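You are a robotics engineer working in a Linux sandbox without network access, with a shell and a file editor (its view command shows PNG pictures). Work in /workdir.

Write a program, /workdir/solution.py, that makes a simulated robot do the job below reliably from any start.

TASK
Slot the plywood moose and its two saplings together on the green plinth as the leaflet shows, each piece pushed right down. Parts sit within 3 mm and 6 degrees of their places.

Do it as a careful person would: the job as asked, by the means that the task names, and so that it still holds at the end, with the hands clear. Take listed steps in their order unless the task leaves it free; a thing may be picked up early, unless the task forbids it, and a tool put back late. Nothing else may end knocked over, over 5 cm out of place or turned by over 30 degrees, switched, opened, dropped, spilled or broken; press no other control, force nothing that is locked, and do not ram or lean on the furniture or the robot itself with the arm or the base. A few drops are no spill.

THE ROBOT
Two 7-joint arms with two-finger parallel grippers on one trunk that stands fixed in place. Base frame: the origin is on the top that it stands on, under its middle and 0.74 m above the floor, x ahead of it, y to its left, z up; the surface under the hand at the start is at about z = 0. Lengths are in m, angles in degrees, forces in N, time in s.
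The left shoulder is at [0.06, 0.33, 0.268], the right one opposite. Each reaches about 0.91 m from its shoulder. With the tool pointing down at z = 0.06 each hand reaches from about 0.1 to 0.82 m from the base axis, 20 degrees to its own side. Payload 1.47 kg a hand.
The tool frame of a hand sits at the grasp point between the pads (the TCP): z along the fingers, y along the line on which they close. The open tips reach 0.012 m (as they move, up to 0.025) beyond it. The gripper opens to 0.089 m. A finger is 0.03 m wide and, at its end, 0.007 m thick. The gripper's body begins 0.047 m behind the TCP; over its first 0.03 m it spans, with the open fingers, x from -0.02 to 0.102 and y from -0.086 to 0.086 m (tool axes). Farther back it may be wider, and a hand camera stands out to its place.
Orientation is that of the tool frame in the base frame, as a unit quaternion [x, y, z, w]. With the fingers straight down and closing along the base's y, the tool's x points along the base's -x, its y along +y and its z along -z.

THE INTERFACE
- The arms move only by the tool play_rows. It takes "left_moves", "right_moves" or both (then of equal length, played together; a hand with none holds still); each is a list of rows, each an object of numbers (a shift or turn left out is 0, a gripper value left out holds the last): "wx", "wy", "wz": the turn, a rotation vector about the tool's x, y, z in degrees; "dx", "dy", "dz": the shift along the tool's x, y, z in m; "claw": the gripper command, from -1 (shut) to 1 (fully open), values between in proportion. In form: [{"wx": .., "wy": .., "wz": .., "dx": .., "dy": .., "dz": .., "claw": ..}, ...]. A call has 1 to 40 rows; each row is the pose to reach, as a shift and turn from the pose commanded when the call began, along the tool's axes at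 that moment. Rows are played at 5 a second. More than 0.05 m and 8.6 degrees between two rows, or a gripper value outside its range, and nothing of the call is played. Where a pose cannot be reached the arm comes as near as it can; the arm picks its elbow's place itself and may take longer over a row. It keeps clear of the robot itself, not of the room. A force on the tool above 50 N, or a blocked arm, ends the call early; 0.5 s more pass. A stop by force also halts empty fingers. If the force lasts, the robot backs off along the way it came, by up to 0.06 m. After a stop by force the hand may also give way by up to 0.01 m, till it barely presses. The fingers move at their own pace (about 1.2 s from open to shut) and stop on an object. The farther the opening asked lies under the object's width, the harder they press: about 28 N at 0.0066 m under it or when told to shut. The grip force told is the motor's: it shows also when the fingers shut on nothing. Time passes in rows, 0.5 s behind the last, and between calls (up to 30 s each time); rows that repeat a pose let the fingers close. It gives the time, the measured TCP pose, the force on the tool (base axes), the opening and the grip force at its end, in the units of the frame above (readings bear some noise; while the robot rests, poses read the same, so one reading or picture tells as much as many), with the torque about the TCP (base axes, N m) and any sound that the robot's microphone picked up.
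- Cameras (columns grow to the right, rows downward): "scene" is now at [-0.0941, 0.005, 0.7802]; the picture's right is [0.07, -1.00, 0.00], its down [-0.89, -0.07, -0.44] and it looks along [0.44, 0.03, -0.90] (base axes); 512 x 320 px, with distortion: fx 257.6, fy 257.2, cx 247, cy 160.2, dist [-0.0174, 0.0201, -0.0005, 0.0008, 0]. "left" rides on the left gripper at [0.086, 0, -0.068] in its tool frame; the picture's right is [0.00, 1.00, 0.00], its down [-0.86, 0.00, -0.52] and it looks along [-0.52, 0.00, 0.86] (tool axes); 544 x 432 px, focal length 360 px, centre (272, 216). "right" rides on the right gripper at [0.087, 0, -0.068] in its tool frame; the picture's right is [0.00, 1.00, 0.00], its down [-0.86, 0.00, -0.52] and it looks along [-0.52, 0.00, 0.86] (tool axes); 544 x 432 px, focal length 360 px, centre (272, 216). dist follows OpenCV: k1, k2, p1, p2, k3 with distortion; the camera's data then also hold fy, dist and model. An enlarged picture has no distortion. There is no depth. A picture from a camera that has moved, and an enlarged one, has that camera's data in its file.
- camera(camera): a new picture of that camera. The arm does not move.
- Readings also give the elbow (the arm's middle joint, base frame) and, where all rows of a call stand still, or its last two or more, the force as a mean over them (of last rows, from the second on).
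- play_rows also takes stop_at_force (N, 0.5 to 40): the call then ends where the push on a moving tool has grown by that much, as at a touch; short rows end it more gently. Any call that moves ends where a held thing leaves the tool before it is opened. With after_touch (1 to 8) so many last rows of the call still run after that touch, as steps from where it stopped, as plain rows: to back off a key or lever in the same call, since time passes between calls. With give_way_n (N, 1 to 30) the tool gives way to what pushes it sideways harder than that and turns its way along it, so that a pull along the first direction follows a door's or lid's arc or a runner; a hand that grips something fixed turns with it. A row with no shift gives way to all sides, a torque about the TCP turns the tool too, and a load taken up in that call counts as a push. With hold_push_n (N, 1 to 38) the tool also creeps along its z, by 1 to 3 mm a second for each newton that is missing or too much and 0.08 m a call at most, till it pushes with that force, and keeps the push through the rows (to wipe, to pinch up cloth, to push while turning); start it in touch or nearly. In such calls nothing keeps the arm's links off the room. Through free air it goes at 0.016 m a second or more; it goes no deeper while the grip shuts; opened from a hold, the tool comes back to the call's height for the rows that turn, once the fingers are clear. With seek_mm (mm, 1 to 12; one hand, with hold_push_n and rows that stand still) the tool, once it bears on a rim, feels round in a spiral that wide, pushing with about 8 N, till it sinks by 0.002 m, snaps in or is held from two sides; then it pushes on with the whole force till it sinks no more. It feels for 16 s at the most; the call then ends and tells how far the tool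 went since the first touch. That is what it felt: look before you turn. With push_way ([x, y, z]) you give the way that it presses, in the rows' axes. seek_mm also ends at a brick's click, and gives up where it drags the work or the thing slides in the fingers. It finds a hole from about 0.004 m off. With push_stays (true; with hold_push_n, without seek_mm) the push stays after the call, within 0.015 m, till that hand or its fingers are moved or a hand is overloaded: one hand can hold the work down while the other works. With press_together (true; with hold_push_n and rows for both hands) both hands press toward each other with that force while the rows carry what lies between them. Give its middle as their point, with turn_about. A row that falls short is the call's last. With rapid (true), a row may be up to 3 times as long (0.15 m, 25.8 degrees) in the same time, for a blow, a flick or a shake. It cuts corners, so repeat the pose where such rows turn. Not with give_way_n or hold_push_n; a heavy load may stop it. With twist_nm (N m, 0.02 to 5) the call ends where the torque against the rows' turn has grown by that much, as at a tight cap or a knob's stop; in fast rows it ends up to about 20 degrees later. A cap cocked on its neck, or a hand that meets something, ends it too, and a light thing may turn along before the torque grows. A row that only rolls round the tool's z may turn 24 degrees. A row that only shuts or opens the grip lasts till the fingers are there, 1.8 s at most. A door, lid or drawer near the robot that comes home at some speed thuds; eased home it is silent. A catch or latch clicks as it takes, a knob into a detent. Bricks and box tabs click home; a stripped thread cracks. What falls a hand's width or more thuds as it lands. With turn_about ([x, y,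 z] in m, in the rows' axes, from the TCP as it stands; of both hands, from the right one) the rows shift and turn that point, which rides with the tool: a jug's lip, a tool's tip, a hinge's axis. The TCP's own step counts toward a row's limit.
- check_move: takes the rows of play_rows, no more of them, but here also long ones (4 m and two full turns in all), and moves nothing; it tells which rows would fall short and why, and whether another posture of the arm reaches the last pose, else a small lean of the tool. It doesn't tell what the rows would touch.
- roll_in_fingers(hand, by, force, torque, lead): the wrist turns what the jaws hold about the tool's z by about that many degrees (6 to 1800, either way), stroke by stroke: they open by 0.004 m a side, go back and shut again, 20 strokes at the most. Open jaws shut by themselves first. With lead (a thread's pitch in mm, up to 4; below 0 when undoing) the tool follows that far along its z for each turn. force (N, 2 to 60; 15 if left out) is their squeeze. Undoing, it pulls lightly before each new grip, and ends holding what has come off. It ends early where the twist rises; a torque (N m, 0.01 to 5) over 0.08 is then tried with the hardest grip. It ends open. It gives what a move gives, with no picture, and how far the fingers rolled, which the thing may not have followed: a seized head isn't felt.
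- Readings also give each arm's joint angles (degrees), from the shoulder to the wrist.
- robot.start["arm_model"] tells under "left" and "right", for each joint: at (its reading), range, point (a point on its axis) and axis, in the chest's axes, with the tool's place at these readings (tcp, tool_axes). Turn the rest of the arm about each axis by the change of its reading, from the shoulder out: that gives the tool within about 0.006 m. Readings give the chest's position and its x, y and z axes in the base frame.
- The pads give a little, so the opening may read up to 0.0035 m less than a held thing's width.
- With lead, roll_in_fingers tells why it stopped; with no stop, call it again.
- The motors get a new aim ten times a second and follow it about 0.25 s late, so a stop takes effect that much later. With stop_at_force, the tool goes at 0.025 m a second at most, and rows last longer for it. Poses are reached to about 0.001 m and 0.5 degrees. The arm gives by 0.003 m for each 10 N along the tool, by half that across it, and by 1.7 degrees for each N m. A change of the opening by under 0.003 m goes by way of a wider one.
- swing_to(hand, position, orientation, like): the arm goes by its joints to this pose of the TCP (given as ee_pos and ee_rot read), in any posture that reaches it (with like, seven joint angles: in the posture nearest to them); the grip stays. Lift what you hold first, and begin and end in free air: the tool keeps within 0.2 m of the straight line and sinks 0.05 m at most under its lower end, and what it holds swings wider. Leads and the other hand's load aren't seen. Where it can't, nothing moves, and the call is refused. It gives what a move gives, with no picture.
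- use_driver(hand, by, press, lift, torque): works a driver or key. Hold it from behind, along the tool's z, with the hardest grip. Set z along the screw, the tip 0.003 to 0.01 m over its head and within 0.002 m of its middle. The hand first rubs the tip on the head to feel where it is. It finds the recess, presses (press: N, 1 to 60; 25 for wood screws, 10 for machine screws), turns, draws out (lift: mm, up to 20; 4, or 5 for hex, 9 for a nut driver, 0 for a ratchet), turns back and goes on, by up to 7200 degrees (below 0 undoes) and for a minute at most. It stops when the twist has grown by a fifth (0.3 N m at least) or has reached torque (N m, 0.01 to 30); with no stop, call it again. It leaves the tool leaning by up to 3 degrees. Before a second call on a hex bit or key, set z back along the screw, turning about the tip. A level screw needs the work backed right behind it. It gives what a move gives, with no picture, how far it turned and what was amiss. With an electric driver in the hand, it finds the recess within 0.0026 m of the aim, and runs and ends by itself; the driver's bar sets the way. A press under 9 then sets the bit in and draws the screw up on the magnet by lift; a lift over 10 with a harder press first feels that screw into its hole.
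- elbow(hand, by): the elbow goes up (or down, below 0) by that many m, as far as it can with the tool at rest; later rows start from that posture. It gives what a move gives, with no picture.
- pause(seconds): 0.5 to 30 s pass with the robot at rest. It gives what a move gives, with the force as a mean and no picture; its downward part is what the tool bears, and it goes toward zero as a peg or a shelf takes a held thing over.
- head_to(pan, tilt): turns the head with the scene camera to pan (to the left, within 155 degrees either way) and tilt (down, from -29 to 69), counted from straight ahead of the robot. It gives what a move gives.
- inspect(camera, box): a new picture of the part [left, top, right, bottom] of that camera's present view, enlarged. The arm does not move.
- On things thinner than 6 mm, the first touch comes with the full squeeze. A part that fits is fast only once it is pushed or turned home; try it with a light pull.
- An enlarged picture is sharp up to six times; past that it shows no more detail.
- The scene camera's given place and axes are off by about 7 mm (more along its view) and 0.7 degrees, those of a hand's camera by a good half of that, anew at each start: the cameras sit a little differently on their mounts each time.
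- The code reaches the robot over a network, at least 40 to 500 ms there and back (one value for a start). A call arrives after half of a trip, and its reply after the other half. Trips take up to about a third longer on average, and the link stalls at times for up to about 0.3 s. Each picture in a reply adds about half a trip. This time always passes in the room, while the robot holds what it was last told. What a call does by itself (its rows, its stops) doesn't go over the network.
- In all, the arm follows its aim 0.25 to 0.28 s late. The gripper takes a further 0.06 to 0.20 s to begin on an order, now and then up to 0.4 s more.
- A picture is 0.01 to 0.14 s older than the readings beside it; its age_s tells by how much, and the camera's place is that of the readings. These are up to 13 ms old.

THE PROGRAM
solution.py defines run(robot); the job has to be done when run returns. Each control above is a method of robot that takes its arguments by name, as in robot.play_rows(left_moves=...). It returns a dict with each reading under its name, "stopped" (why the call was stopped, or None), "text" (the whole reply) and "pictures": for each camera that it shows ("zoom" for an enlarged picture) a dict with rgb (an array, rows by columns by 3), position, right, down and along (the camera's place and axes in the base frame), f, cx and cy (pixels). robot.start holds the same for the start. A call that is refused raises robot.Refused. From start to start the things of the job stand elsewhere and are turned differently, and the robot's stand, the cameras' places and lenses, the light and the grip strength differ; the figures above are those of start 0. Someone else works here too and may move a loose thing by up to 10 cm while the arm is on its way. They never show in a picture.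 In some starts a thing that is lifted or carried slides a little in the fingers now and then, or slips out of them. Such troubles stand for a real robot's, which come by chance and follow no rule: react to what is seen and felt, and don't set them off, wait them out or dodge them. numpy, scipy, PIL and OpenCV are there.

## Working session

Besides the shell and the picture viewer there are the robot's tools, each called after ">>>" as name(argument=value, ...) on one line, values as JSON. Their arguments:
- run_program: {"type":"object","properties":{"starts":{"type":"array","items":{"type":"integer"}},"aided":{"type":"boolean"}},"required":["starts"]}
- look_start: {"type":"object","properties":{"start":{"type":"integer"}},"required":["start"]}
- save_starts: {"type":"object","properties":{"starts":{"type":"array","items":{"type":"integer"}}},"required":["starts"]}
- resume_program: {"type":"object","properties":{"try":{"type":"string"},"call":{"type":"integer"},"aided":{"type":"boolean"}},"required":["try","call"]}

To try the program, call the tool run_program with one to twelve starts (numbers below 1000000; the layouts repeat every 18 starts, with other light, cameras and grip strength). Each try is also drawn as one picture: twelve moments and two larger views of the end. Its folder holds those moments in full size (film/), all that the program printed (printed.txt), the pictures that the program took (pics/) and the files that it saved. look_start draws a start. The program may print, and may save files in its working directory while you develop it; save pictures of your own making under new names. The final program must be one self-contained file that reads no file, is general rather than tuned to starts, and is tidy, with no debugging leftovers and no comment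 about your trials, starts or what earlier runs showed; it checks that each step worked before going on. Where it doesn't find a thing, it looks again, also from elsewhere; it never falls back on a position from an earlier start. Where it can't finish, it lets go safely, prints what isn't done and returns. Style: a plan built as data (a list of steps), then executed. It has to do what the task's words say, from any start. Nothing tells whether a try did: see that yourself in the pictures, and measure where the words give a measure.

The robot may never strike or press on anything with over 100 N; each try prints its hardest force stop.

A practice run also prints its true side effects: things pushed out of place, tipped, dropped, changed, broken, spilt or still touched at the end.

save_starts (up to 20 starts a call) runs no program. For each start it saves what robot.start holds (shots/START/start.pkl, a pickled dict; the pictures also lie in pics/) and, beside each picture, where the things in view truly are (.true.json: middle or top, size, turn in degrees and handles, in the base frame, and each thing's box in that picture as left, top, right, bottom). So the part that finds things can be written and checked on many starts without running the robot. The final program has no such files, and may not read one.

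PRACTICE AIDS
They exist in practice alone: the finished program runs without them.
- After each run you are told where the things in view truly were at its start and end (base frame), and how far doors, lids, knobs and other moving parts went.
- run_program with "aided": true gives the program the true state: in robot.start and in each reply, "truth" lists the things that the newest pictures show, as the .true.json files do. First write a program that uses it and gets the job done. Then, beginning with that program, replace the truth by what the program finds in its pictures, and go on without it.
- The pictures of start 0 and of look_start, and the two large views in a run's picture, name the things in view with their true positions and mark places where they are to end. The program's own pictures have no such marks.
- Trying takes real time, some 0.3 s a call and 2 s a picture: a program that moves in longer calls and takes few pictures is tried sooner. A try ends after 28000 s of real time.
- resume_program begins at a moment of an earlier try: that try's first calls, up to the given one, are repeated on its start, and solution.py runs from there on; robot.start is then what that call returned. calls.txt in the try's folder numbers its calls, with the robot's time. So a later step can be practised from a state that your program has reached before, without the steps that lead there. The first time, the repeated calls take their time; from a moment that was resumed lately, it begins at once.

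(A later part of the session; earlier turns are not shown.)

```bash
cd /workdir; cat src/55_room.py src/60_rig.py src/70_scout.py
```

```text
# ---------------------------------------------------------------- room to move

CAMERA_POST = np.linspace((0.02, 0.0, 0.08), (-0.14, 0.0, 0.85), 16)
JOINT_WEIGHTS = np.array([2, 2, 2, 2, 2, 2, 1]) / 600
Posture = namedtuple("Posture", "route angles cost crowding")


def tightness(clearance):
    return np.where(clearance < 0, np.inf, np.maximum(0, 1 - clearance / 0.04) ** 2)


class Room:
    """The space that one arm may use at present; planned are postures that the other arm is about to take."""

    def __init__(self, rig, arm, planned=()):
        self.rig, self.arm, other = rig, arm, rig.other(arm)
        self.standing = self.trees(other, other.angles[None])
        self.planned = self.trees(other, np.vstack([other.angles, *planned]))
        self.foot, self.other_foot = (cKDTree(np.linspace(each.pivots[0] * (1, 1, 0), each.pivots[0], 8))
                                      for each in (arm, other))
        self.post = cKDTree(CAMERA_POST)
        resting = [part for part in rig.scene if part not in (arm.held, other.held)]
        self.kit = cKDTree(np.vstack([-UP] + [moved(part.pose, part.shape.points[::8]) for part in resting]))

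    @staticmethod
    def trees(arm, angles):
        balls = arm.balls(angles)
        return [(cKDTree(balls[:, RADII == radius].reshape(-1, 3)), radius) for radius in np.unique(RADII)]

    def wall_clearance(self, balls):
        """How far each posture keeps from the walls, the leaflet, the table, the camera post and the arms' feet."""
        x, y, z = balls.transpose(2, 0, 1)
        width, leaflet = self.rig.width, np.maximum(0.9 * (self.rig.front + 0.45 * z - x), z - 0.28)
        room = np.minimum.reduce([width["left"] - y, width["right"] + y, leaflet, 0.66 - x, z + 0.02,
                                  self.post.query(balls)[0] - 0.05, self.other_foot.query(balls)[0] - 0.075])
        room[:, LINK_BALLS:] = np.minimum(room[:, LINK_BALLS:], self.foot.query(balls[:, LINK_BALLS:])[0] - 0.05)
        return (room - RADII).min(axis=1)

    def arm_clearance(self, balls, trees=None):
        """How far each posture keeps from the other arm."""
        gaps = np.min([tree.query(balls)[0] - radius for tree, radius in trees or self.standing], axis=0)
        return (gaps - RADII[:balls.shape[1]]).min(axis=1)

    def kit_clearance(self, balls):
        """How far each posture keeps from the things on the table."""
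        return (self.kit.query(balls, distance_upper_bound=0.2)[0] - RADII).min(axis=1)

    def postures(self, routes, costs=0.0, meeting=False, looking=False):
        """The postures in which the arm can follow routes (lists of tool poses, joined by straight moves).

        At a meeting, the route takes the hand right up to the other. For looking, the arm should keep out of the picture.
        """
        arm, routes = self.arm, np.array(routes)
        seeds = arm.seeds(routes[:, 0])
        numbers = np.repeat(np.arange(len(routes)), seeds.shape[1])
        cost = np.broadcast_to(costs, len(routes))[numbers].astype(float)
        crowding, trail = np.zeros(len(cost)), seeds.reshape(-1, 1, 7)
        for k in range(routes.shape[1]):
            angles, found = arm.solve(routes[numbers, k], trail[:, -1])
            margins = np.minimum(angles - arm.limits[:, 0], arm.limits[:, 1] - angles) + (0, 0, 0, 5, 0, 0, -5)
            keep = found & (margins.min(axis=1) > 7) & ((k == 0) | (np.abs(angles - trail[:, -1]).max(axis=1) < 90))
            if not keep.any():
                return []
            trail = np.concatenate([trail, angles[:, None]], axis=1)
            numbers, cost, crowding, trail, angles, margins = (
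                table[keep] for table in (numbers, cost, crowding, trail, angles, margins))
            balls = arm.balls(angles)
            crowding += tightness(self.arm_clearance(balls[:, :LINK_BALLS + 2] if meeting and k else balls, self.planned) - 0.015)
            cost += tightness(self.wall_clearance(balls)) + tightness(self.kit_clearance(balls) if k == 0 else 1)
            cost += np.sum(np.maximum(0, 1 - margins / 30) ** 2, axis=1)
            cost += np.maximum(0, 1 - np.abs(angles[:, 5]) / 30) + np.maximum(0, 1 - angles[:, 3] / 40)
        if looking:
            cameras = routes[numbers, 0] @ CAMERA_IN_TOOL
            offsets = balls[:, :LINK_BALLS] - cameras[:, None, :3, 3]
            aside = np.arccos(np.einsum("nka,na->nk", unit(offsets), cameras[:, :3, 2])) - 0.055 / norm(offsets, axis=2)
            cost += 4 * np.maximum(0, 1 - aside.min(axis=1) / 0.5) ** 2
        first = trail[:, 1]
        cost += 0.5 * (first[:, 2] / 60) ** 2 + 2 * (np.abs(first[:, 4]) > 100) + np.abs(first - arm.angles) @ JOINT_WEIGHTS
        return [Posture(numbers[k], trail[k, 1:], cost[k], crowding[k]) for k in np.argsort(cost) if cost[k] < np.inf]

    def spare(self, angles):
        """For each posture, its clearances beyond those needed for a swing."""
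        balls = self.arm.balls(angles)
        return np.c_[self.wall_clearance(balls), self.kit_clearance(balls) - 0.02, self.arm_clearance(balls) - 0.01]

    def is_clear(self, start, end):
        """Whether a swing between two postures keeps clear, or at least is nowhere tighter than at its ends."""
        angles = np.linspace(start, end, 8 + int(np.abs(end - start).max() / 6))
        path = self.arm.chain(angles)[0][:, :3, 3]
        straight = np.linspace(path[0], path[-1], len(path))
        if path[:, 2].min() < straight[:, 2].min() - 0.04 or cKDTree(straight).query(path)[0].max() > 0.18:
            return False
        spare = self.spare(angles)
        return bool(np.all(spare >= np.minimum(0, spare[[0, -1]].min(axis=0) - 0.003)))

    def detour(self, end):
        """One or two postures by way of which clear swings lead to the end, or None."""
        start, limits, dice = self.arm.angles, self.arm.limits, np.random.default_rng(0)
        vias = start + (end - start) * dice.uniform(-0.1, 1.1, (300, 1)) - (0, 0, 0, 20, 0, 0, 0)
        vias = np.clip(vias + dice.normal(size=vias.shape) * (25, 15, 25, 25, 10, 25, 30), limits[:, 0] + 12, limits[:, 1] - 12)
        vias = vias[(self.spare(vias).min(axis=1) > 0.005) & (vias[:, 5] > 15)]
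        reached, leading = [], []
        for via in sorted(vias, key=lambda via: (np.abs(via - start) + np.abs(via - end)) @ JOINT_WEIGHTS)[:80]:
            out, on = self.is_clear(start, via), self.is_clear(via, end)
            if out and on:
                return [via]
            (reached if out else leading if on else []).append(via)
        return next((list(pair) for pair in product(reached[:12], leading[:12]) if self.is_clear(*pair)), None)

    def ways(self, postures):
        """Postures to which a clear way leads, the best first, each with the postures to go by."""
        postures = sorted((each for each in postures if each.crowding < np.inf), key=lambda each: each.cost + each.crowding)
        for batch in (postures[:6], postures[6:30], postures[30::10]):
            yield from ((each, []) for each in batch if self.is_clear(self.arm.angles, each.angles[0]))
            detours = ((each, self.detour(each.angles[0])) for each in batch[:3])
            yield from ((each, vias) for each, vias in detours if vias)
# ---------------------------------------------------------------- the robot


class Rig:
    """The robot: both arms, the bounds that they keep within, and the things that they must clear."""

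    def __init__(self, robot):
        self.robot, self.reply = robot, robot.start
        self.arms = {name: Arm(self, name) for name in ("left", "right")}
        self.scene = []
        self.width = {name: abs(arm.pivots[0, 1]) + 0.14 for name, arm in self.arms.items()}
        self.front = 0.40

    def call(self, control, **arguments):
        """Uses one of the robot's controls, and notices if a held piece is lost."""
        try:
            reply = getattr(self.robot, control)(**arguments)
        except self.robot.Refused as refusal:
            raise NoWay(f"{control} was refused: {refusal}") from refusal
        if "left_ee_pos" in reply:
            self.reply = reply
        for arm in self.arms.values():
            if arm.held:
                arm.held.pose = arm.tool @ arm.grip.pose
            if arm.held and arm.gap < EMPTY:
                piece, arm.held = arm.held, None
                self.scene.remove(piece)
                raise Trouble(f"the {piece.name} slipped out of the fingers")
        return reply

    def holder(self):
        return next((arm for arm in self.arms.values() if arm.held), None)

    def back_off(self):
        """Takes the hands out of wherever a step that was cut short has left them."""
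        for arm in self.arms.values():
            if gap_between(arm.aim, arm.tool)[0] > 3 * MM:
                arm.aim = arm.tool
            arm.back_out()

    def other(self, arm):
        return self.arms["right" if arm.name == "left" else "left"]

    def nearest_first(self, point):
        return sorted(self.arms.values(), key=lambda arm: -arm.side * point[1])

    def swing(self, arm, angles, tool=None):
        tool = arm.chain(angles[None])[0][0] if tool is None else tool
        reply = self.call("swing_to", hand=arm.name, position=tool[:3, 3].tolist(), like=angles.tolist(),
                          orientation=Rotation.from_matrix(tool[:3, :3]).as_quat().tolist())
        if reply["stopped"] or gap_between(arm.tool, tool)[0] > 0.01:
            raise Trouble(f"the {arm.name} arm was stopped on its way: {reply['stopped']}")
        arm.aim = tool

    def try_travel(self, room, routes, postures):
        """Swings to the best of the postures to which a way is found, and gives that posture."""
        for posture, vias in islice(room.ways(postures), 12):
            try:
                for via in vias:
                    self.swing(room.arm, via)
                self.swing(room.arm, posture.angles[0], routes[posture.route][0])
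            except NoWay:
                continue
            return posture
        return None

    def park(self, arm, planned=()):
        """Takes a hand up and out to its own side, clear of the postures planned for the other arm."""
        room, foot = Room(self, arm, planned), arm.pivots[0] * (1, 1, 0)
        routes = [[upright(*foot, bearing) @ upright(radius, 0, height, yaw) @ pose(turn=TOOL_DOWN)]
                  for bearing in range(-100, 101, 20) for radius in (0.22, 0.34) for height in (0.42, 0.56)
                  for yaw in (-110, 0, 110)]
        return self.try_travel(room, routes, room.postures(routes, [-5 * arm.side * route[0][1, 3] for route in routes]))

    def travel(self, arm, routes, costs=0.0, planned=(), may_clear=True, **wishes):
        """Swings the arm to the start of the best of the routes, after clearing the other arm away if that helps."""
        def attempt(leeway=np.inf):
            room = Room(self, arm, planned)
            postures = room.postures(routes, costs, **wishes)
            if postures and min(each.cost + each.crowding for each in postures) <= postures[0].cost + leeway:
                return postures, self.try_travel(room, routes, postures)
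            return postures, None

        postures, posture = attempt(1.5 if may_clear else np.inf)
        for wanted in postures[:15:3] if may_clear else []:
            for sweep in (np.linspace(arm.angles, wanted.angles[0], 6), wanted.angles):
                if posture is None and self.park(self.other(arm), [sweep, wanted.angles]):
                    posture = attempt()[1]
        posture = posture or attempt()[1]
        if posture is None:
            raise NoWay(f"the {arm.name} arm finds no clear way")
        return posture

    def aim_camera(self, arm, target, distances, headings, pitches, cost_of=lambda eye: 0.0, **options):
        """Takes a hand to where its camera looks at the target; the values listed first are preferred."""
        routes, costs = [], []
        for (i, distance), (j, heading), (k, pitch) in product(*map(enumerate, (distances, headings, pitches))):
            tools = [gaze(target, distance, heading, pitch, roll) for roll in (0, 180)]
            cost = cost_of((tools[0] @ CAMERA_IN_TOOL)[:3, 3]) + i / len(distances) + j / len(headings) + k / len(pitches)
            for tool in tools:
                routes.append([tool])
                costs.append(cost if tool[2, 3] > 0.14 else np.inf)
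        self.travel(arm, routes, costs, looking=True, **options)
        if not arm.held and arm.gap < WIDEST - 5 * MM:
            arm.set_gap(WIDEST)
        else:
            self.call("pause", seconds=0.5)

    def picture(self, arm, around=None):
        """A view from a hand's camera: all of it, or enlarged to the given points."""
        box = None if around is None else self.frame(arm, around)
        if box is None:
            reply = self.call("camera", camera=arm.name)
        else:
            reply = self.call("inspect", camera=arm.name, box=box)
        camera = arm.tool @ CAMERA_IN_TOOL
        links = np.vstack([each.balls(each.angles[None])[0, :LINK_BALLS + 2] for each in self.arms.values()])
        blockers = [Part("arm", LINK_BLOCK, pose(centre, camera[:3, :3] @ turn("x", 90)))
                    for centre in links if unit(centre - camera[:3, 3]) @ camera[:3, 2] > 0.5]
        blockers += arm.solids()[:4] + self.other(arm).solids()
        return View(next(iter(reply["pictures"].values())), camera[:3, 3], arm.lens, blockers)

    def frame(self, arm, points):
        """The box of the camera's picture that holds the points, if that is worth enlarging."""
        picture = self.robot.start["pictures"][arm.name]
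        size = np.array(picture["rgb"].shape[1::-1])
        local = moved(inv(arm.tool @ CAMERA_IN_TOOL @ arm.lens.correction), points)
        pixels = (picture["cx"], picture["cy"]) + picture["f"] * local[:, :2] / np.maximum(local[:, 2:], 0.02)
        low, high = np.clip(pixels.min(axis=0) - 12, 0, size), np.clip(pixels.max(axis=0) + 12, 0, size)
        share = max(np.max((high - low) / size), 1 / 6)
        if share > 0.9:
            return None
        corner = np.clip((low + high - share * size) / 2, 0, size * (1 - share))
        return [int(value) for value in np.r_[corner, corner + share * size]]


def gaze(target, distance, heading, pitch, roll=0):
    """The tool pose whose camera looks at the target along a heading, pitch degrees downward."""
    axes = turn("z", heading) @ turn("y", 90 + pitch) @ turn("z", 90 + roll)
    return pose(np.asarray(target) - distance * axes[:, 2], axes) @ inv(CAMERA_IN_TOOL)
# ---------------------------------------------------------------- finding the kit

ON_TABLE = spread((6, 6, 0.3), (0.05, 0.05, 3))
IN_SLOT = spread((3, 0.5, 0.4), (3, 0.5, 0.6))
HALF_TURN = upright(0, 0, 0, 180)
SURVEY_SPOTS = [(0.36, -0.2), (0.36, 0.2), (0.3, 0.0), (0.3, 0.45), (0.3, -0.42), (0.2, 0.22), (0.2, -0.22)]
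ALL_ROUND = (0, 180, 30, -30, 150, -150, 90, -90)


def levelled(place):
    return upright(*place[:2, 3], 0, yaw_of(place))


def slot_poses(stand):
    """For each slot of a stand, the ways in which a piece may stand in it."""
    if stand.shape is BODY_HOLDER:
        return [[stand.pose @ way @ pose((-20.3 * MM, 0, 12 * MM)) for way in (np.eye(4), HALF_TURN)]]
    return [[stand.pose @ pose((x * MM, 0, 12 * MM), turn("y", lean) @ turn("z", 90)) for lean in (0, 4.5, -4.5)]
            for x in RACK_SLOTS]


class Scout:
    """Finds the plinth, the stands and the pieces with the hand cameras, and keeps track of them."""

    def __init__(self, rig, pieces):
        self.rig, self.pieces, self.scene = rig, pieces, rig.scene
        self.plinth, self.stands, self.strayed = Part("plinth", PLINTH, np.eye(4)), [], None
        self.dice = np.random.default_rng(0)

    def group(self, base):
        return [base] + [piece for piece in self.pieces if piece.support is base]

    def extent(self, base):
        return np.vstack([part.corners for part in self.group(base)])

    def look(self, target, distances, headings, pitches, around=None, **options):
        """A view of the target by whichever free hand can get it, or None."""
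        for arm in self.rig.nearest_first(target):
            if not arm.held:
                with suppress(NoWay):
                    self.rig.aim_camera(arm, target, distances, headings, pitches, **options)
                    return self.rig.picture(arm, around)
        return None

    def look_round(self, target, distances, pitches, around=None, first=0, **options):
        """Views of the target from up to four sides."""
        views = [self.look(target, distances, heading + np.array([0, 25, -25]), pitches, around, **options)
                 for heading in first + np.arange(0, 360, 90)]
        return [view for view in views if view]

    def survey(self, spots):
        """Views of the table from high above, one spot after another."""
        for spot in spots:
            view = self.look((*spot, 0), (0.6, 0.5), ALL_ROUND, (90, 75, 60))
            if view:
                yield view

    def find_kit(self):
        overviews = list(self.survey(SURVEY_SPOTS[:2]))
        for view in chain(overviews, self.survey(SURVEY_SPOTS * 2)):
            if self.plinth in self.scene or self.spot_plinth(view) and self.calibrate():
                break
        else:
            raise Trouble("the plinth was not found")
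        for view in chain(overviews, self.survey(SURVEY_SPOTS[2:] + SURVEY_SPOTS)):
            self.spot_stands(view)
            if all(piece.support for piece in self.pieces):
                return

    def spot_plinth(self, view):
        starts = search(view, PLINTH, TABLE, count=2)
        return best_fit([self.plinth], starts, [view], [], ON_TABLE, (4, 2, 1)) > 0.45

    def calibrate(self):
        """Finds how each camera sits on its hand from views all round the plinth."""
        plinth, views = self.plinth, []
        for arm, heading in product(self.rig.arms.values(), (0, 90, 180, 270)):
            try:
                self.rig.aim_camera(arm, plinth.pose[:3, 3] + 0.02 * UP, (0.3, 0.38),
                                    heading + np.array([0, -25, 25]), (60, 75))
            except NoWay:
                continue
            views.append(self.rig.picture(arm, plinth.corners))
        lenses = [arm.lens for arm in self.rig.arms.values()]
        fit([plinth], views, [], ON_TABLE, (12, 9, 6, 4, 3) + FINE, lenses=lenses)
        good = [[view for view in views if view.lens is lens and agreement([plinth], [view], []) > 0.55] for lens in lenses]
        if min(map(len, good)) < 2 or sum(map(len, good)) < len(views) - 1:
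            for lens in lenses:
                lens.correction = np.eye(4)
            return False
        for lens, own in zip(lenses, good):
            colours = np.vstack([skin_colours(view, plinth, []) for view in own])
            lens.cast = np.median(tint(colours), axis=0) - tint(GREEN)
        self.scene.append(plinth)
        return True

    def spot_stands(self, view):
        for name, shape in (("rack", RACK), ("holder", BODY_HOLDER)):
            wanted = [piece for piece in self.pieces if (piece.name == "body") == (shape is BODY_HOLDER)]
            for start in search(view, shape, TABLE) if not all(piece.support for piece in wanted) else []:
                stand, missing = Part(name, shape, start), [piece for piece in wanted if not piece.support]
                taken = any(norm(start[:2, 3] - known.pose[:2, 3]) < 0.085 for known in [self.plinth] + self.stands)
                if missing and not taken and best_fit([stand], [start], [view], self.scene, ON_TABLE, (4, 2, 1), 0.2):
                    self.examine(stand, missing)

    def examine(self, stand, missing):
        """Takes a close look at a stand, and adds it to the scene if it holds missing pieces."""
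        centre, box = stand.pose[:3, 3] + 0.04 * UP, moved(stand.pose, list(product((-0.14, 0.14), (-0.08, 0.08), (0.05,))))
        views = [self.look(centre, (0.34, 0.4), yaw_of(stand.pose) + aside + np.array([90, -90]), (60, 75), box)
                 for aside in (15, -15)]
        views = [view for view in views if view]
        best, starts = [], search(views[0], stand.shape, near(stand.pose, 0.12), count=3) if views else []
        for start in starts:
            trial = Part(stand.name, stand.shape, start)
            across = [start @ pose((0, y * MM, 0)) for y in (0, 6, -6, 13, -13, 20, -20)]
            if len(best) < len(slot_poses(trial)) and best_fit([trial], across, views, self.scene, ON_TABLE, floor=0.15):
                found = self.identify(trial, missing, views)
                if sum(score for score, _, _ in found) > sum(score for score, _, _ in best):
                    best, stand.pose = found, trial.pose
        for _, piece, place in best:
            piece.pose, piece.support = place, stand
        if best:
            self.stands.append(stand)
            self.scene.extend(self.group(stand))
            self.widen_room(stand)

    def identify(self, stand, missing, views):
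        """Which of the missing pieces stand in a stand's slots: (likeness, piece, pose) for each."""
        slots, trials = slot_poses(stand), {}
        for (k, ways), shape in product(enumerate(slots), {piece.shape for piece in missing}):
            trial, scene = Part("trial", shape, ways[0]), self.scene + [stand]
            trials[k, shape] = best_fit([trial], ways, views, scene, IN_SLOT, (2, 1)), trial.pose
        scores = np.array([[trials[k, piece.shape][0] for piece in missing] for k in range(len(slots))])
        return [(scores[k, n], missing[n], trials[k, missing[n].shape][1])
                for k, n in zip(*linear_sum_assignment(-scores)) if scores[k, n] > 0]

    def widen_room(self, base):
        """Where a thing stands there is room for a hand around it."""
        x, y, _ = base.pose[:3, 3]
        side = "left" if y > 0 else "right"
        self.rig.width[side] = max(self.rig.width[side], abs(y) + 0.24)
        self.rig.front = max(self.rig.front, x + 0.045)

    def confirm(self, base, views):
        """Whether the views show a stand or the plinth about where it was; its pose is brought up to date."""
        return track(self.group(base), levelled(base.pose), views, self.scene, ON_TABLE) > 0.3

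    def relocate(self):
        """Looks for the stand or the plinth that is no longer where it was."""
        base = self.strayed
        last = levelled(base.pose)
        for view in self.survey(last[:2, 3] + shift for shift in ((0, 0), (0, 0.1), (0, -0.1), (-0.08, 0))):
            starts = [start @ way for start in search(view, base.shape, near(last, 0.25)) for way in (np.eye(4), HALF_TURN)]
            starts = [start for start in starts if gap_between(last, start)[1] < 90]
            if best_fit(self.group(base), [last] + starts, [view], self.scene, ON_TABLE, (4, 2, 1)) > 0.33:
                self.strayed = None
                return
        raise Trouble(f"the {base.name} was not found again")

    def lose(self, piece):
        """Forgets where a piece is."""
        piece.support = None
        self.scene.remove(piece)

    def spot_piece(self, piece, views, box, floor):
        """Whether the views show a piece, in any pose, within a box; it is given that pose."""
        others = [part for part in self.scene if part is not piece]
        taken = np.array([moved(part.pose, part.shape.middle) for part in others])
        starts = [start for start in hunt(piece.shape, views, others, box, self.dice)
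                  if norm(taken - moved(start, piece.shape.middle), axis=1).min() > 5 * MM]
        return best_fit([piece], starts, views, others, spread(5, 8), (4,) + FINE, floor)

    def find_loose(self, piece):
        """Looks for a piece around where it was last seen, then all over the table."""
        spots = [] if piece.pose is None else [moved(piece.pose, piece.shape.middle)[:2]]
        for spot in spots + SURVEY_SPOTS:
            views = self.look_round((*spot, 0.04), (0.42, 0.5), (62, 75))
            piece.pose = upright(*spot, 0, 0)
            if self.spot_piece(piece, views, np.c_[near(piece.pose, 0.3), (0.003, 0.22)], 0.17):
                middle, points = moved(piece.pose, piece.shape.middle), moved(piece.pose, piece.shape.inner[::4])
                distance = 0.2 + norm(piece.shape.high - piece.shape.low) / 2
                views = self.look_round(middle, (distance, distance + 0.08), (50, 65, 35), middle + 1.3 * (piece.corners - middle),
                                        cost_of=lambda eye: 6 * hidden_share(eye, points, self.scene))
                if self.spot_piece(piece, views, middle + np.array([[-0.06], [0.06]]), 0.3):
                    self.scene.append(piece)
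                    return
        raise Trouble(f"the {piece.name} was not found")


def near(place, reach):
    return place[:2, 3] + np.array([[-reach], [reach]])
```

```bash
cd /workdir; cat src/75_grips.py; sed -n 1,230p src/80_build.py
```

```text
# ---------------------------------------------------------------- grips

# pose: of the piece in the tool's axes; width: of the piece between the pads; cost: how poor a hold it is;
# on_top: whether the piece can be slotted in with it.
Grip = namedtuple("Grip", "pose width cost on_top")
PAD_HALF = 15 * MM


def grips_at(tips, width, cost, on_top=False):
    """The grip whose finger tips have a given pose on the piece, with the hand either way round."""
    return [Grip(inv(tips @ way @ pose((0, 0, -tip_reach(width)))), width, cost, on_top) for way in (np.eye(4), HALF_TURN)]


def top_grips(hold):
    """Grips on the faces from above, with the finger tips at a point of the outline's plane."""
    return [grip for tilt in (0, 12, -12, 24, -24)
            for grip in grips_at(pose((hold[0] * MM, 0, hold[1] * MM), turn("y", tilt) @ TOOL_DOWN), PLY * MM, abs(tilt) / 10, True)]


def face_grips(shape):
    """Grips on the faces from any side."""
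    for angle, offset, depth in product(range(0, 360, 20), (0, 12, -12, 30, -30, 60, -60), (14, 9)):
        frame = pose(shape.middle, turn("y", angle) @ TOOL_DOWN) @ pose((offset * MM, 0, 0))
        x, _, z = moved(inv(frame), shape.inner).T
        z = z[np.abs(x) < PAD_HALF - 2 * MM]
        if len(z) and np.sum(z < z.min() + depth * MM) >= 12:
            tips = frame @ pose((0, 0, z.min() + (depth - 2) * MM))
            yield from grips_at(tips, PLY * MM, 1 + (14 - depth) / 4 + 20 * norm(tips[:3, 3] - shape.middle))


def pinch(points):
    """What two pads meet of points given in their tips' axes: the middle, the width and how skew the contacts lie."""
    x, y, z = points[(np.abs(points[:, 0]) < PAD_HALF) & (points[:, 2] < 0)].T
    if len(y) < 4:
        return 0.0, 0.0, np.inf
    first, second = x[y < y.min() + 0.6 * MM], x[y > y.max() - 0.6 * MM]
    return (y.max() + y.min()) / 2, np.ptp(y), max(0, first.min() - second.max(), second.min() - first.max())


def edge_grips(shape):
    """Grips across the edges that come at either face, straight or aslant; the shallow ones suit a piece on the table."""
    for angle, face, (tilt, depth), offset in product(
            range(0, 180, 10), (90, -90), product((0, 20, -20, 40, -40), (1.8, 12)), range(-36, 37, 6)):
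        frame = pose(shape.middle, turn("y", angle) @ turn("x", face) @ turn("z", 90))
        lead = pose((offset * MM, 0, depth * MM), turn("y", tilt)) @ pose((np.sign(tilt) * PAD_HALF, 0, 0))
        middle, width, skew = pinch(moved(inv(frame @ lead), shape.walls))
        if not 0.018 < width < WIDEST - 9 * MM or skew > 0.1 * width:
            continue
        nearby = [pinch(moved(inv(frame @ pose((error * MM, 0, 0)) @ lead), shape.walls)) for error in (2, -2)]
        if all(abs(other - width) < 1.3 * MM for _, other, _ in nearby):
            tips = frame @ lead @ pose((0, middle, 0))
            poorness = abs(tilt) / (12 if depth < PLY else 30) + (depth < PLY) + 20 * skew / width
            yield from grips_at(tips, width, 1 + poorness + 30 * norm(tips[:3, 3] - shape.middle))


@cache
def rim_grips(shape):
    return sorted(chain(face_grips(shape), edge_grips(shape)), key=lambda grip: grip.cost)


@cache
def hand_points(gap):
    """Points on the surface of a hand with this opening (mm), in its tool's axes."""
    return np.vstack([moved(place, shape.cloud) for shape, place in hand_blocks(gap * MM)])


def can_share(shape, giver, taker, margin=2 * MM):
    """Whether a hand can come to a piece with one grip while the other hand has it in another, and that one then leave."""
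    for moving, staying, slacks in ((taker, giver, (14, 0)), (giver, taker, (10, 0))):
        points = moved(inv(staying.pose), hand_points(round(staying.width / MM)))
        points = points[norm(points - shape.middle, axis=1) < 0.2]
        for back, slack in [(0, slacks[1])] + [(back, slacks[0]) for back in (0, 0.02, 0.05)]:
            tool, gap = inv(moving.pose) @ pose((0, 0, -back)), min(moving.width + slack * MM, WIDEST)
            if hand_clearance(tool, gap, points, [shape.cloud] * (slack > 0)) < margin:
                return False
    return True


def meeting_poses(giver, taker, side):
    """Poses of a piece in mid-air at which the giver comes from its side and the taker from the other, both from above."""
    first, second = giver.pose[2, :3], taker.pose[2, :3]
    across = unit(side * (second - first))
    up = -(first + second) - 0.05 * giver.pose[0, :3]
    up = unit(up - across * (up @ across))
    squared = pose(turn=np.array([np.cross(across, up), across, up])) @ pose(-inv(giver.pose)[:3, 3])
    return [pose((x, 0, z), turn("z", yaw) @ turn("y", lean) @ turn("x", tip)) @ squared
            for (x, z), yaw, lean, tip in product(((0.3, 0.32), (0.24, 0.27)), (0, 30, -30), (0, -30, 30), (0, 25, -25))]
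# ---------------------------------------------------------------- the job

# seat: x, y, z of the piece's foot on the plinth (mm) and its turn; depth: how far it slides into its slot;
# hold: where on the piece the finger tips go (x, z); push: the force that takes it right down (none on the
# neck and head, which overhang the legs).
Step = namedtuple("Step", "piece seat depth hold push")
PLAN = [
    Step("sapling", (16, 43, 10, 0), 12, (0, 39), 5),
    Step("sapling", (-16, -43, 10, 0), 12, (0, 39), 5),
    Step("leg", (64, 0, 10, 90), 12, (0, 78), 5),
    Step("leg", (-64, 0, 10, 90), 12, (0, 78), 5),
    Step("body", (0, 0, 80, 0), 34, (32, 40), 5),
    Step("belly rib", (-32, 0, 84, 90), 50, (0, 57), 5),
    Step("belly rib", (0, 0, 84, 90), 51, (0, 57), 5),
    Step("shoulder rib", (32, 0, 78, 90), 68, (0, 72), 5),
    Step("scarf", (92, 0, 110, 90), 44, (0, 51), 0),
    Step("muzzle", (158, 0, 118, 90), 37, (0, 42), 0),
    Step("antlers", (124, 0, 132, 90), 34, (0, 38), 0),
]
ATTEMPTS = 10
IN_FINGERS = spread((5, 0.3, 5), (0.2, 8, 0.2))
SLIDING = np.array([1, 0, 1, 0, 1, 0])
RELEASE_SLACK = 8 * MM
Option = namedtuple("Option", "cost arm grip way gap")


def resting_pose(piece):
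    """The pose in which the fingers get a piece: they set it upright if it leans in a stand."""
    return upright(*piece.pose[:3, 3], yaw_of(piece.pose)) if piece.support else piece.pose


def least_costs(postures, count):
    """For each of so many routes, the cost of its best posture."""
    costs = np.full(count, np.inf)
    np.minimum.at(costs, [each.route for each in postures], [each.cost for each in postures])
    return costs


class Planner:
    """Works out how a piece is best taken, passed from hand to hand and brought to its seat."""

    def __init__(self, rig, plinth, step, piece):
        self.rig, self.plinth, self.step, self.piece = rig, plinth, step, piece
        self.tops, self.missed = top_grips(step.hold), []

    @property
    def others(self):
        return [part for part in self.rig.scene if part is not self.piece]

    @property
    def seats(self):
        """The poses in which the piece is in its place; all but the body fit either way round."""
        seat = self.plinth.pose @ upright(*np.array(self.step.seat[:3]) * MM, self.step.seat[3])
        return [seat] if self.step.piece == "body" else [seat, seat @ HALF_TURN]

    @property
    def nearest_seat(self):
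        return min(self.seats, key=lambda seat: gap_between(seat, self.piece.pose)[1])

    @property
    def is_seated(self):
        distance, degrees = gap_between(self.nearest_seat, self.piece.pose)
        return distance < 2.2 * MM and degrees < 5

    def route(self, place, grip, way=UP):
        """Tool poses from above everything near a place down to the piece in it, the last stretch against the way out."""
        close = shifted(place, 0.05 * way)
        tops = [part.corners[:, 2].max() for part in self.others
                if norm(part.corners[:, :2] - close[:2, 3], axis=1).min() < 0.15]
        rise = max(tops + [0.1]) + 0.03 - moved(close, self.piece.shape.corners)[:, 2].min()
        return [each @ inv(grip.pose) for each in (shifted(close, max(rise, 0) * UP), close, place)]

    def surroundings(self, place):
        """Points on the other things within a hand's reach of a place, and on the piece in it."""
        points = np.vstack([moved(part.pose, part.shape.cloud) for part in self.others])
        return points[norm(points[:, :2] - place[:2, 3], axis=1) < 0.24], [moved(place, self.piece.shape.cloud)]

    @staticmethod
    def has_room(route, grip, gap, surroundings):
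        """Whether a hand with this opening can follow a route and then shut."""
        high, close, at = route
        tools = [at + share * (close - at) for share in (0, 0.3, 0.7)] + [close + share * (high - close) for share in (0, 0.4)]
        return (hand_floor(at, grip.width) > 0.5 * MM
                and all(min(hand_clearance(tool, gap, *surroundings), hand_floor(tool, gap)) > 0.5 * MM for tool in tools))

    def ways_in(self, grips):
        """The routes to the seats with each grip, and their costs: endless where the hand has no room."""
        routes, costs, around = [], [], self.surroundings(self.seats[0])
        for grip, seat in product(grips, self.seats):
            routes.append(self.route(seat, grip))
            costs.append(0 if self.has_room(routes[-1], grip, grip.width + RELEASE_SLACK, around) else np.inf)
        return routes, costs

    def reach_cost(self, arm, place):
        return 6 * max(0, 0.05 - arm.side * place[1, 3])

    def placing_costs(self, grips):
        """For each arm, what it costs to seat the piece with each of the grips."""
        routes, costs = self.ways_in(grips)
        return {arm: least_costs(Room(self.rig, arm).postures(routes, costs), len(routes)).reshape(len(grips), -1).min(axis=1)
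                + self.reach_cost(arm, self.seats[0]) for arm in self.rig.arms.values()}

    def outlook(self, placing, arm, grip):
        """What it costs to get from a grip to the seat: at once, by one hand-over, or by more."""
        at_once = [cost for top, cost in zip(self.tops, placing[arm]) if top is grip and cost < np.inf]
        takers = sorted(zip(placing[self.rig.other(arm)] + [top.cost for top in self.tops], self.tops), key=lambda pair: pair[0])
        shared = (10 + cost for cost, top in takers if cost < np.inf and can_share(self.piece.shape, grip, top))
        return next(chain(at_once, shared), 25)

    def snagging(self, place, way):
        """The share of the piece that other things would hold back if it were drawn out of a place along a way."""
        points = moved(place, self.piece.shape.inner[::2]) + 2 * MM * way
        return hidden_share(points[0] + 100 * way, points, self.others)

    def openings(self, place, grips):
        """The grips for which a hand has room at a place: each with its way out, its opening and its cost."""
        around, piece = self.surroundings(place), self.piece
        lean = 2 * piece.shape.high[1] * abs(piece.pose[2, 1]) if piece.support else 0
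        for grip in grips:
            tool = place @ inv(grip.pose)
            if tool[2, 2] > -0.25 or hand_floor(tool, grip.width) < 0.5 * MM:
                continue
            ways = [UP] if piece.support or tool[2, 2] < -0.99 else [UP, -tool[:3, 2]]
            for slack, way in product((14, 7), ways):
                gap = min(grip.width + slack * MM + lean, WIDEST)
                if self.has_room(self.route(place, grip, way), grip, gap, around):
                    snagging = 0 if piece.support else self.snagging(place, way)
                    misses = sum(np.all(np.array(gap_between(tool, missed)) < (0.012, 25)) for missed in self.missed)
                    if snagging < 0.25:
                        yield Option(grip.cost + (14 - slack) / 3 + 30 * snagging + 3 * misses, None, grip, way, gap)
                        break

    def takings(self):
        """The ways of taking the piece from where it is, the best first."""
        place, placing = resting_pose(self.piece), self.placing_costs(self.tops)
        grips = self.tops + ([] if self.piece.support else rim_grips(self.piece.shape))
        openings, options = list(islice(self.openings(place, grips), 120)), []
        routes = [self.route(place, each.grip, each.way) for each in openings]
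        for arm in self.rig.arms.values() if routes else []:
            costs = least_costs(Room(self.rig, arm).postures(routes, [each.cost for each in openings]), len(routes))
            options += [openings[k]._replace(arm=arm, cost=costs[k] + self.reach_cost(arm, place)
                                             + self.outlook(placing, arm, openings[k].grip))
                        for k in np.argsort(costs)[:40] if costs[k] < np.inf]
        return sorted(options, key=lambda option: option.cost)

    def passings(self, giver):
        """The grips with which the other hand can take the piece over, the best first."""
        taker, shape, placing = self.rig.other(giver), self.piece.shape, self.placing_costs(self.tops)
        shared = (grip for grip in self.tops + rim_grips(shape) if can_share(shape, giver.grip, grip))
        costs = [(grip.cost + self.outlook(placing, taker, grip), grip) for grip in islice(shared, 24)]
        return [grip for _, grip in sorted(costs, key=lambda pair: pair[0])]


class Builder:
    """Carries out the steps of the plan."""

    def __init__(self, robot):
        self.rig = Rig(robot)
        self.scout = Scout(self.rig, [Part(step.piece, PIECES[step.piece]) for step in PLAN])
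        self.plinth, self.scene = self.scout.plinth, self.rig.scene
        self.jobs = [Planner(self.rig, self.plinth, step, piece) for step, piece in zip(PLAN, self.scout.pieces)]

    def choose_heading(self):
        """The plinth is the same either way round; the head goes where it has more room."""
        def awkwardness(place):
            self.plinth.pose = place
            waiting = [job for job in self.jobs if job.piece.support]
            moose = np.vstack([moved(job.seats[0], job.piece.shape.corners) for job in self.jobs])
            around = np.vstack([CAMERA_POST] + [job.piece.corners for job in waiting if job.step.piece != "body"])
            crowding = 100 * max(0, 0.08 - cKDTree(around).query(moose)[0].min())
            return crowding + sum(min([50] + [each.cost for each in job.takings()]) for job in waiting[-3:])

        self.plinth.pose = min((self.plinth.pose, self.plinth.pose @ HALF_TURN), key=awkwardness)

    def sight(self, arm, piece):
        """Looks from the hand that comes for a piece at whether it is still there, and brings its pose up to date."""
        stand = piece.support
        views = [self.rig.picture(arm, self.scout.extent(stand or piece))]
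        if stand and not self.scout.confirm(stand, views):
            raise Moved(stand)
        if not track([piece], piece.pose, views, self.scene, IN_SLOT if stand else spread(1, 1)):
            self.scout.lose(piece)
            raise Trouble(f"the {piece.name} is not where it was")

    def grasp(self, arm, piece, grip, tool, gap):
        """Feels the way in to a piece and shuts the fingers on it."""
        if arm.glide(tool, pace=0.004, rest=2, stop_at_force=5):
            raise Trouble(f"the fingers met something on their way to the {piece.name}")
        arm.set_gap(0)
        if arm.gap < EMPTY or abs(arm.gap + 1.5 * MM - grip.width) > 3 * MM + 0.06 * grip.width:
            arm.set_gap(gap)
            raise Trouble(f"the fingers missed the {piece.name}")

    def fetch(self, job):
        """Lifts a piece from where it is."""
        piece = job.piece
        for _, arm, grip, way, gap in job.takings()[:8]:
            with suppress(NoWay):
                arm.set_gap(gap)
                self.rig.travel(arm, [job.route(resting_pose(piece), grip, way)])
                break
        else:
            raise NoWay(f"no hand can take the {piece.name}")
        self.sight(arm, piece)
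        high, close, _ = job.route(resting_pose(piece), grip, way)
        arm.exit = [high[:3, 3] - close[:3, 3]]
        if arm.glide(close, pace=0.015, rest=2):
            raise Trouble(f"the hand met something above the {piece.name}")
        self.sight(arm, piece)
        tool = resting_pose(piece) @ inv(grip.pose)
        arm.exit.insert(0, 0.05 * way)
        job.missed.append(tool)
        self.grasp(arm, piece, grip, tool, gap)
        arm.held, arm.grip, piece.support = piece, grip, None
        if arm.glide(shifted(arm.aim, arm.exit[0]), pace=0.005, rest=0, stop_at_force=6):
            arm.glide(tool, pace=0.005, stop_at_force=6)
            arm.let_go(gap)
            self.scout.lose(piece)
            raise Trouble(f"the {piece.name} is caught")
        arm.exit.pop(0)
        arm.back_out()
        job.missed.pop()

    def regard(self, arm, views, doubt, start):
        """Finds from views how a hand holds its piece."""
        piece, box = arm.held, arm.tool[:3, 3] + np.array([[-0.1], [0.1]])
        score = track([piece], start, views, self.scene, doubt)
        if score < 0.35 and not (self.scout.spot_piece(piece, views, box, max(score, 0.22) + 0.1) or score):
            raise Trouble(f"the {piece.name} is not seen in the fingers")
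        arm.grip = arm.grip._replace(pose=inv(arm.tool) @ piece.pose)
```

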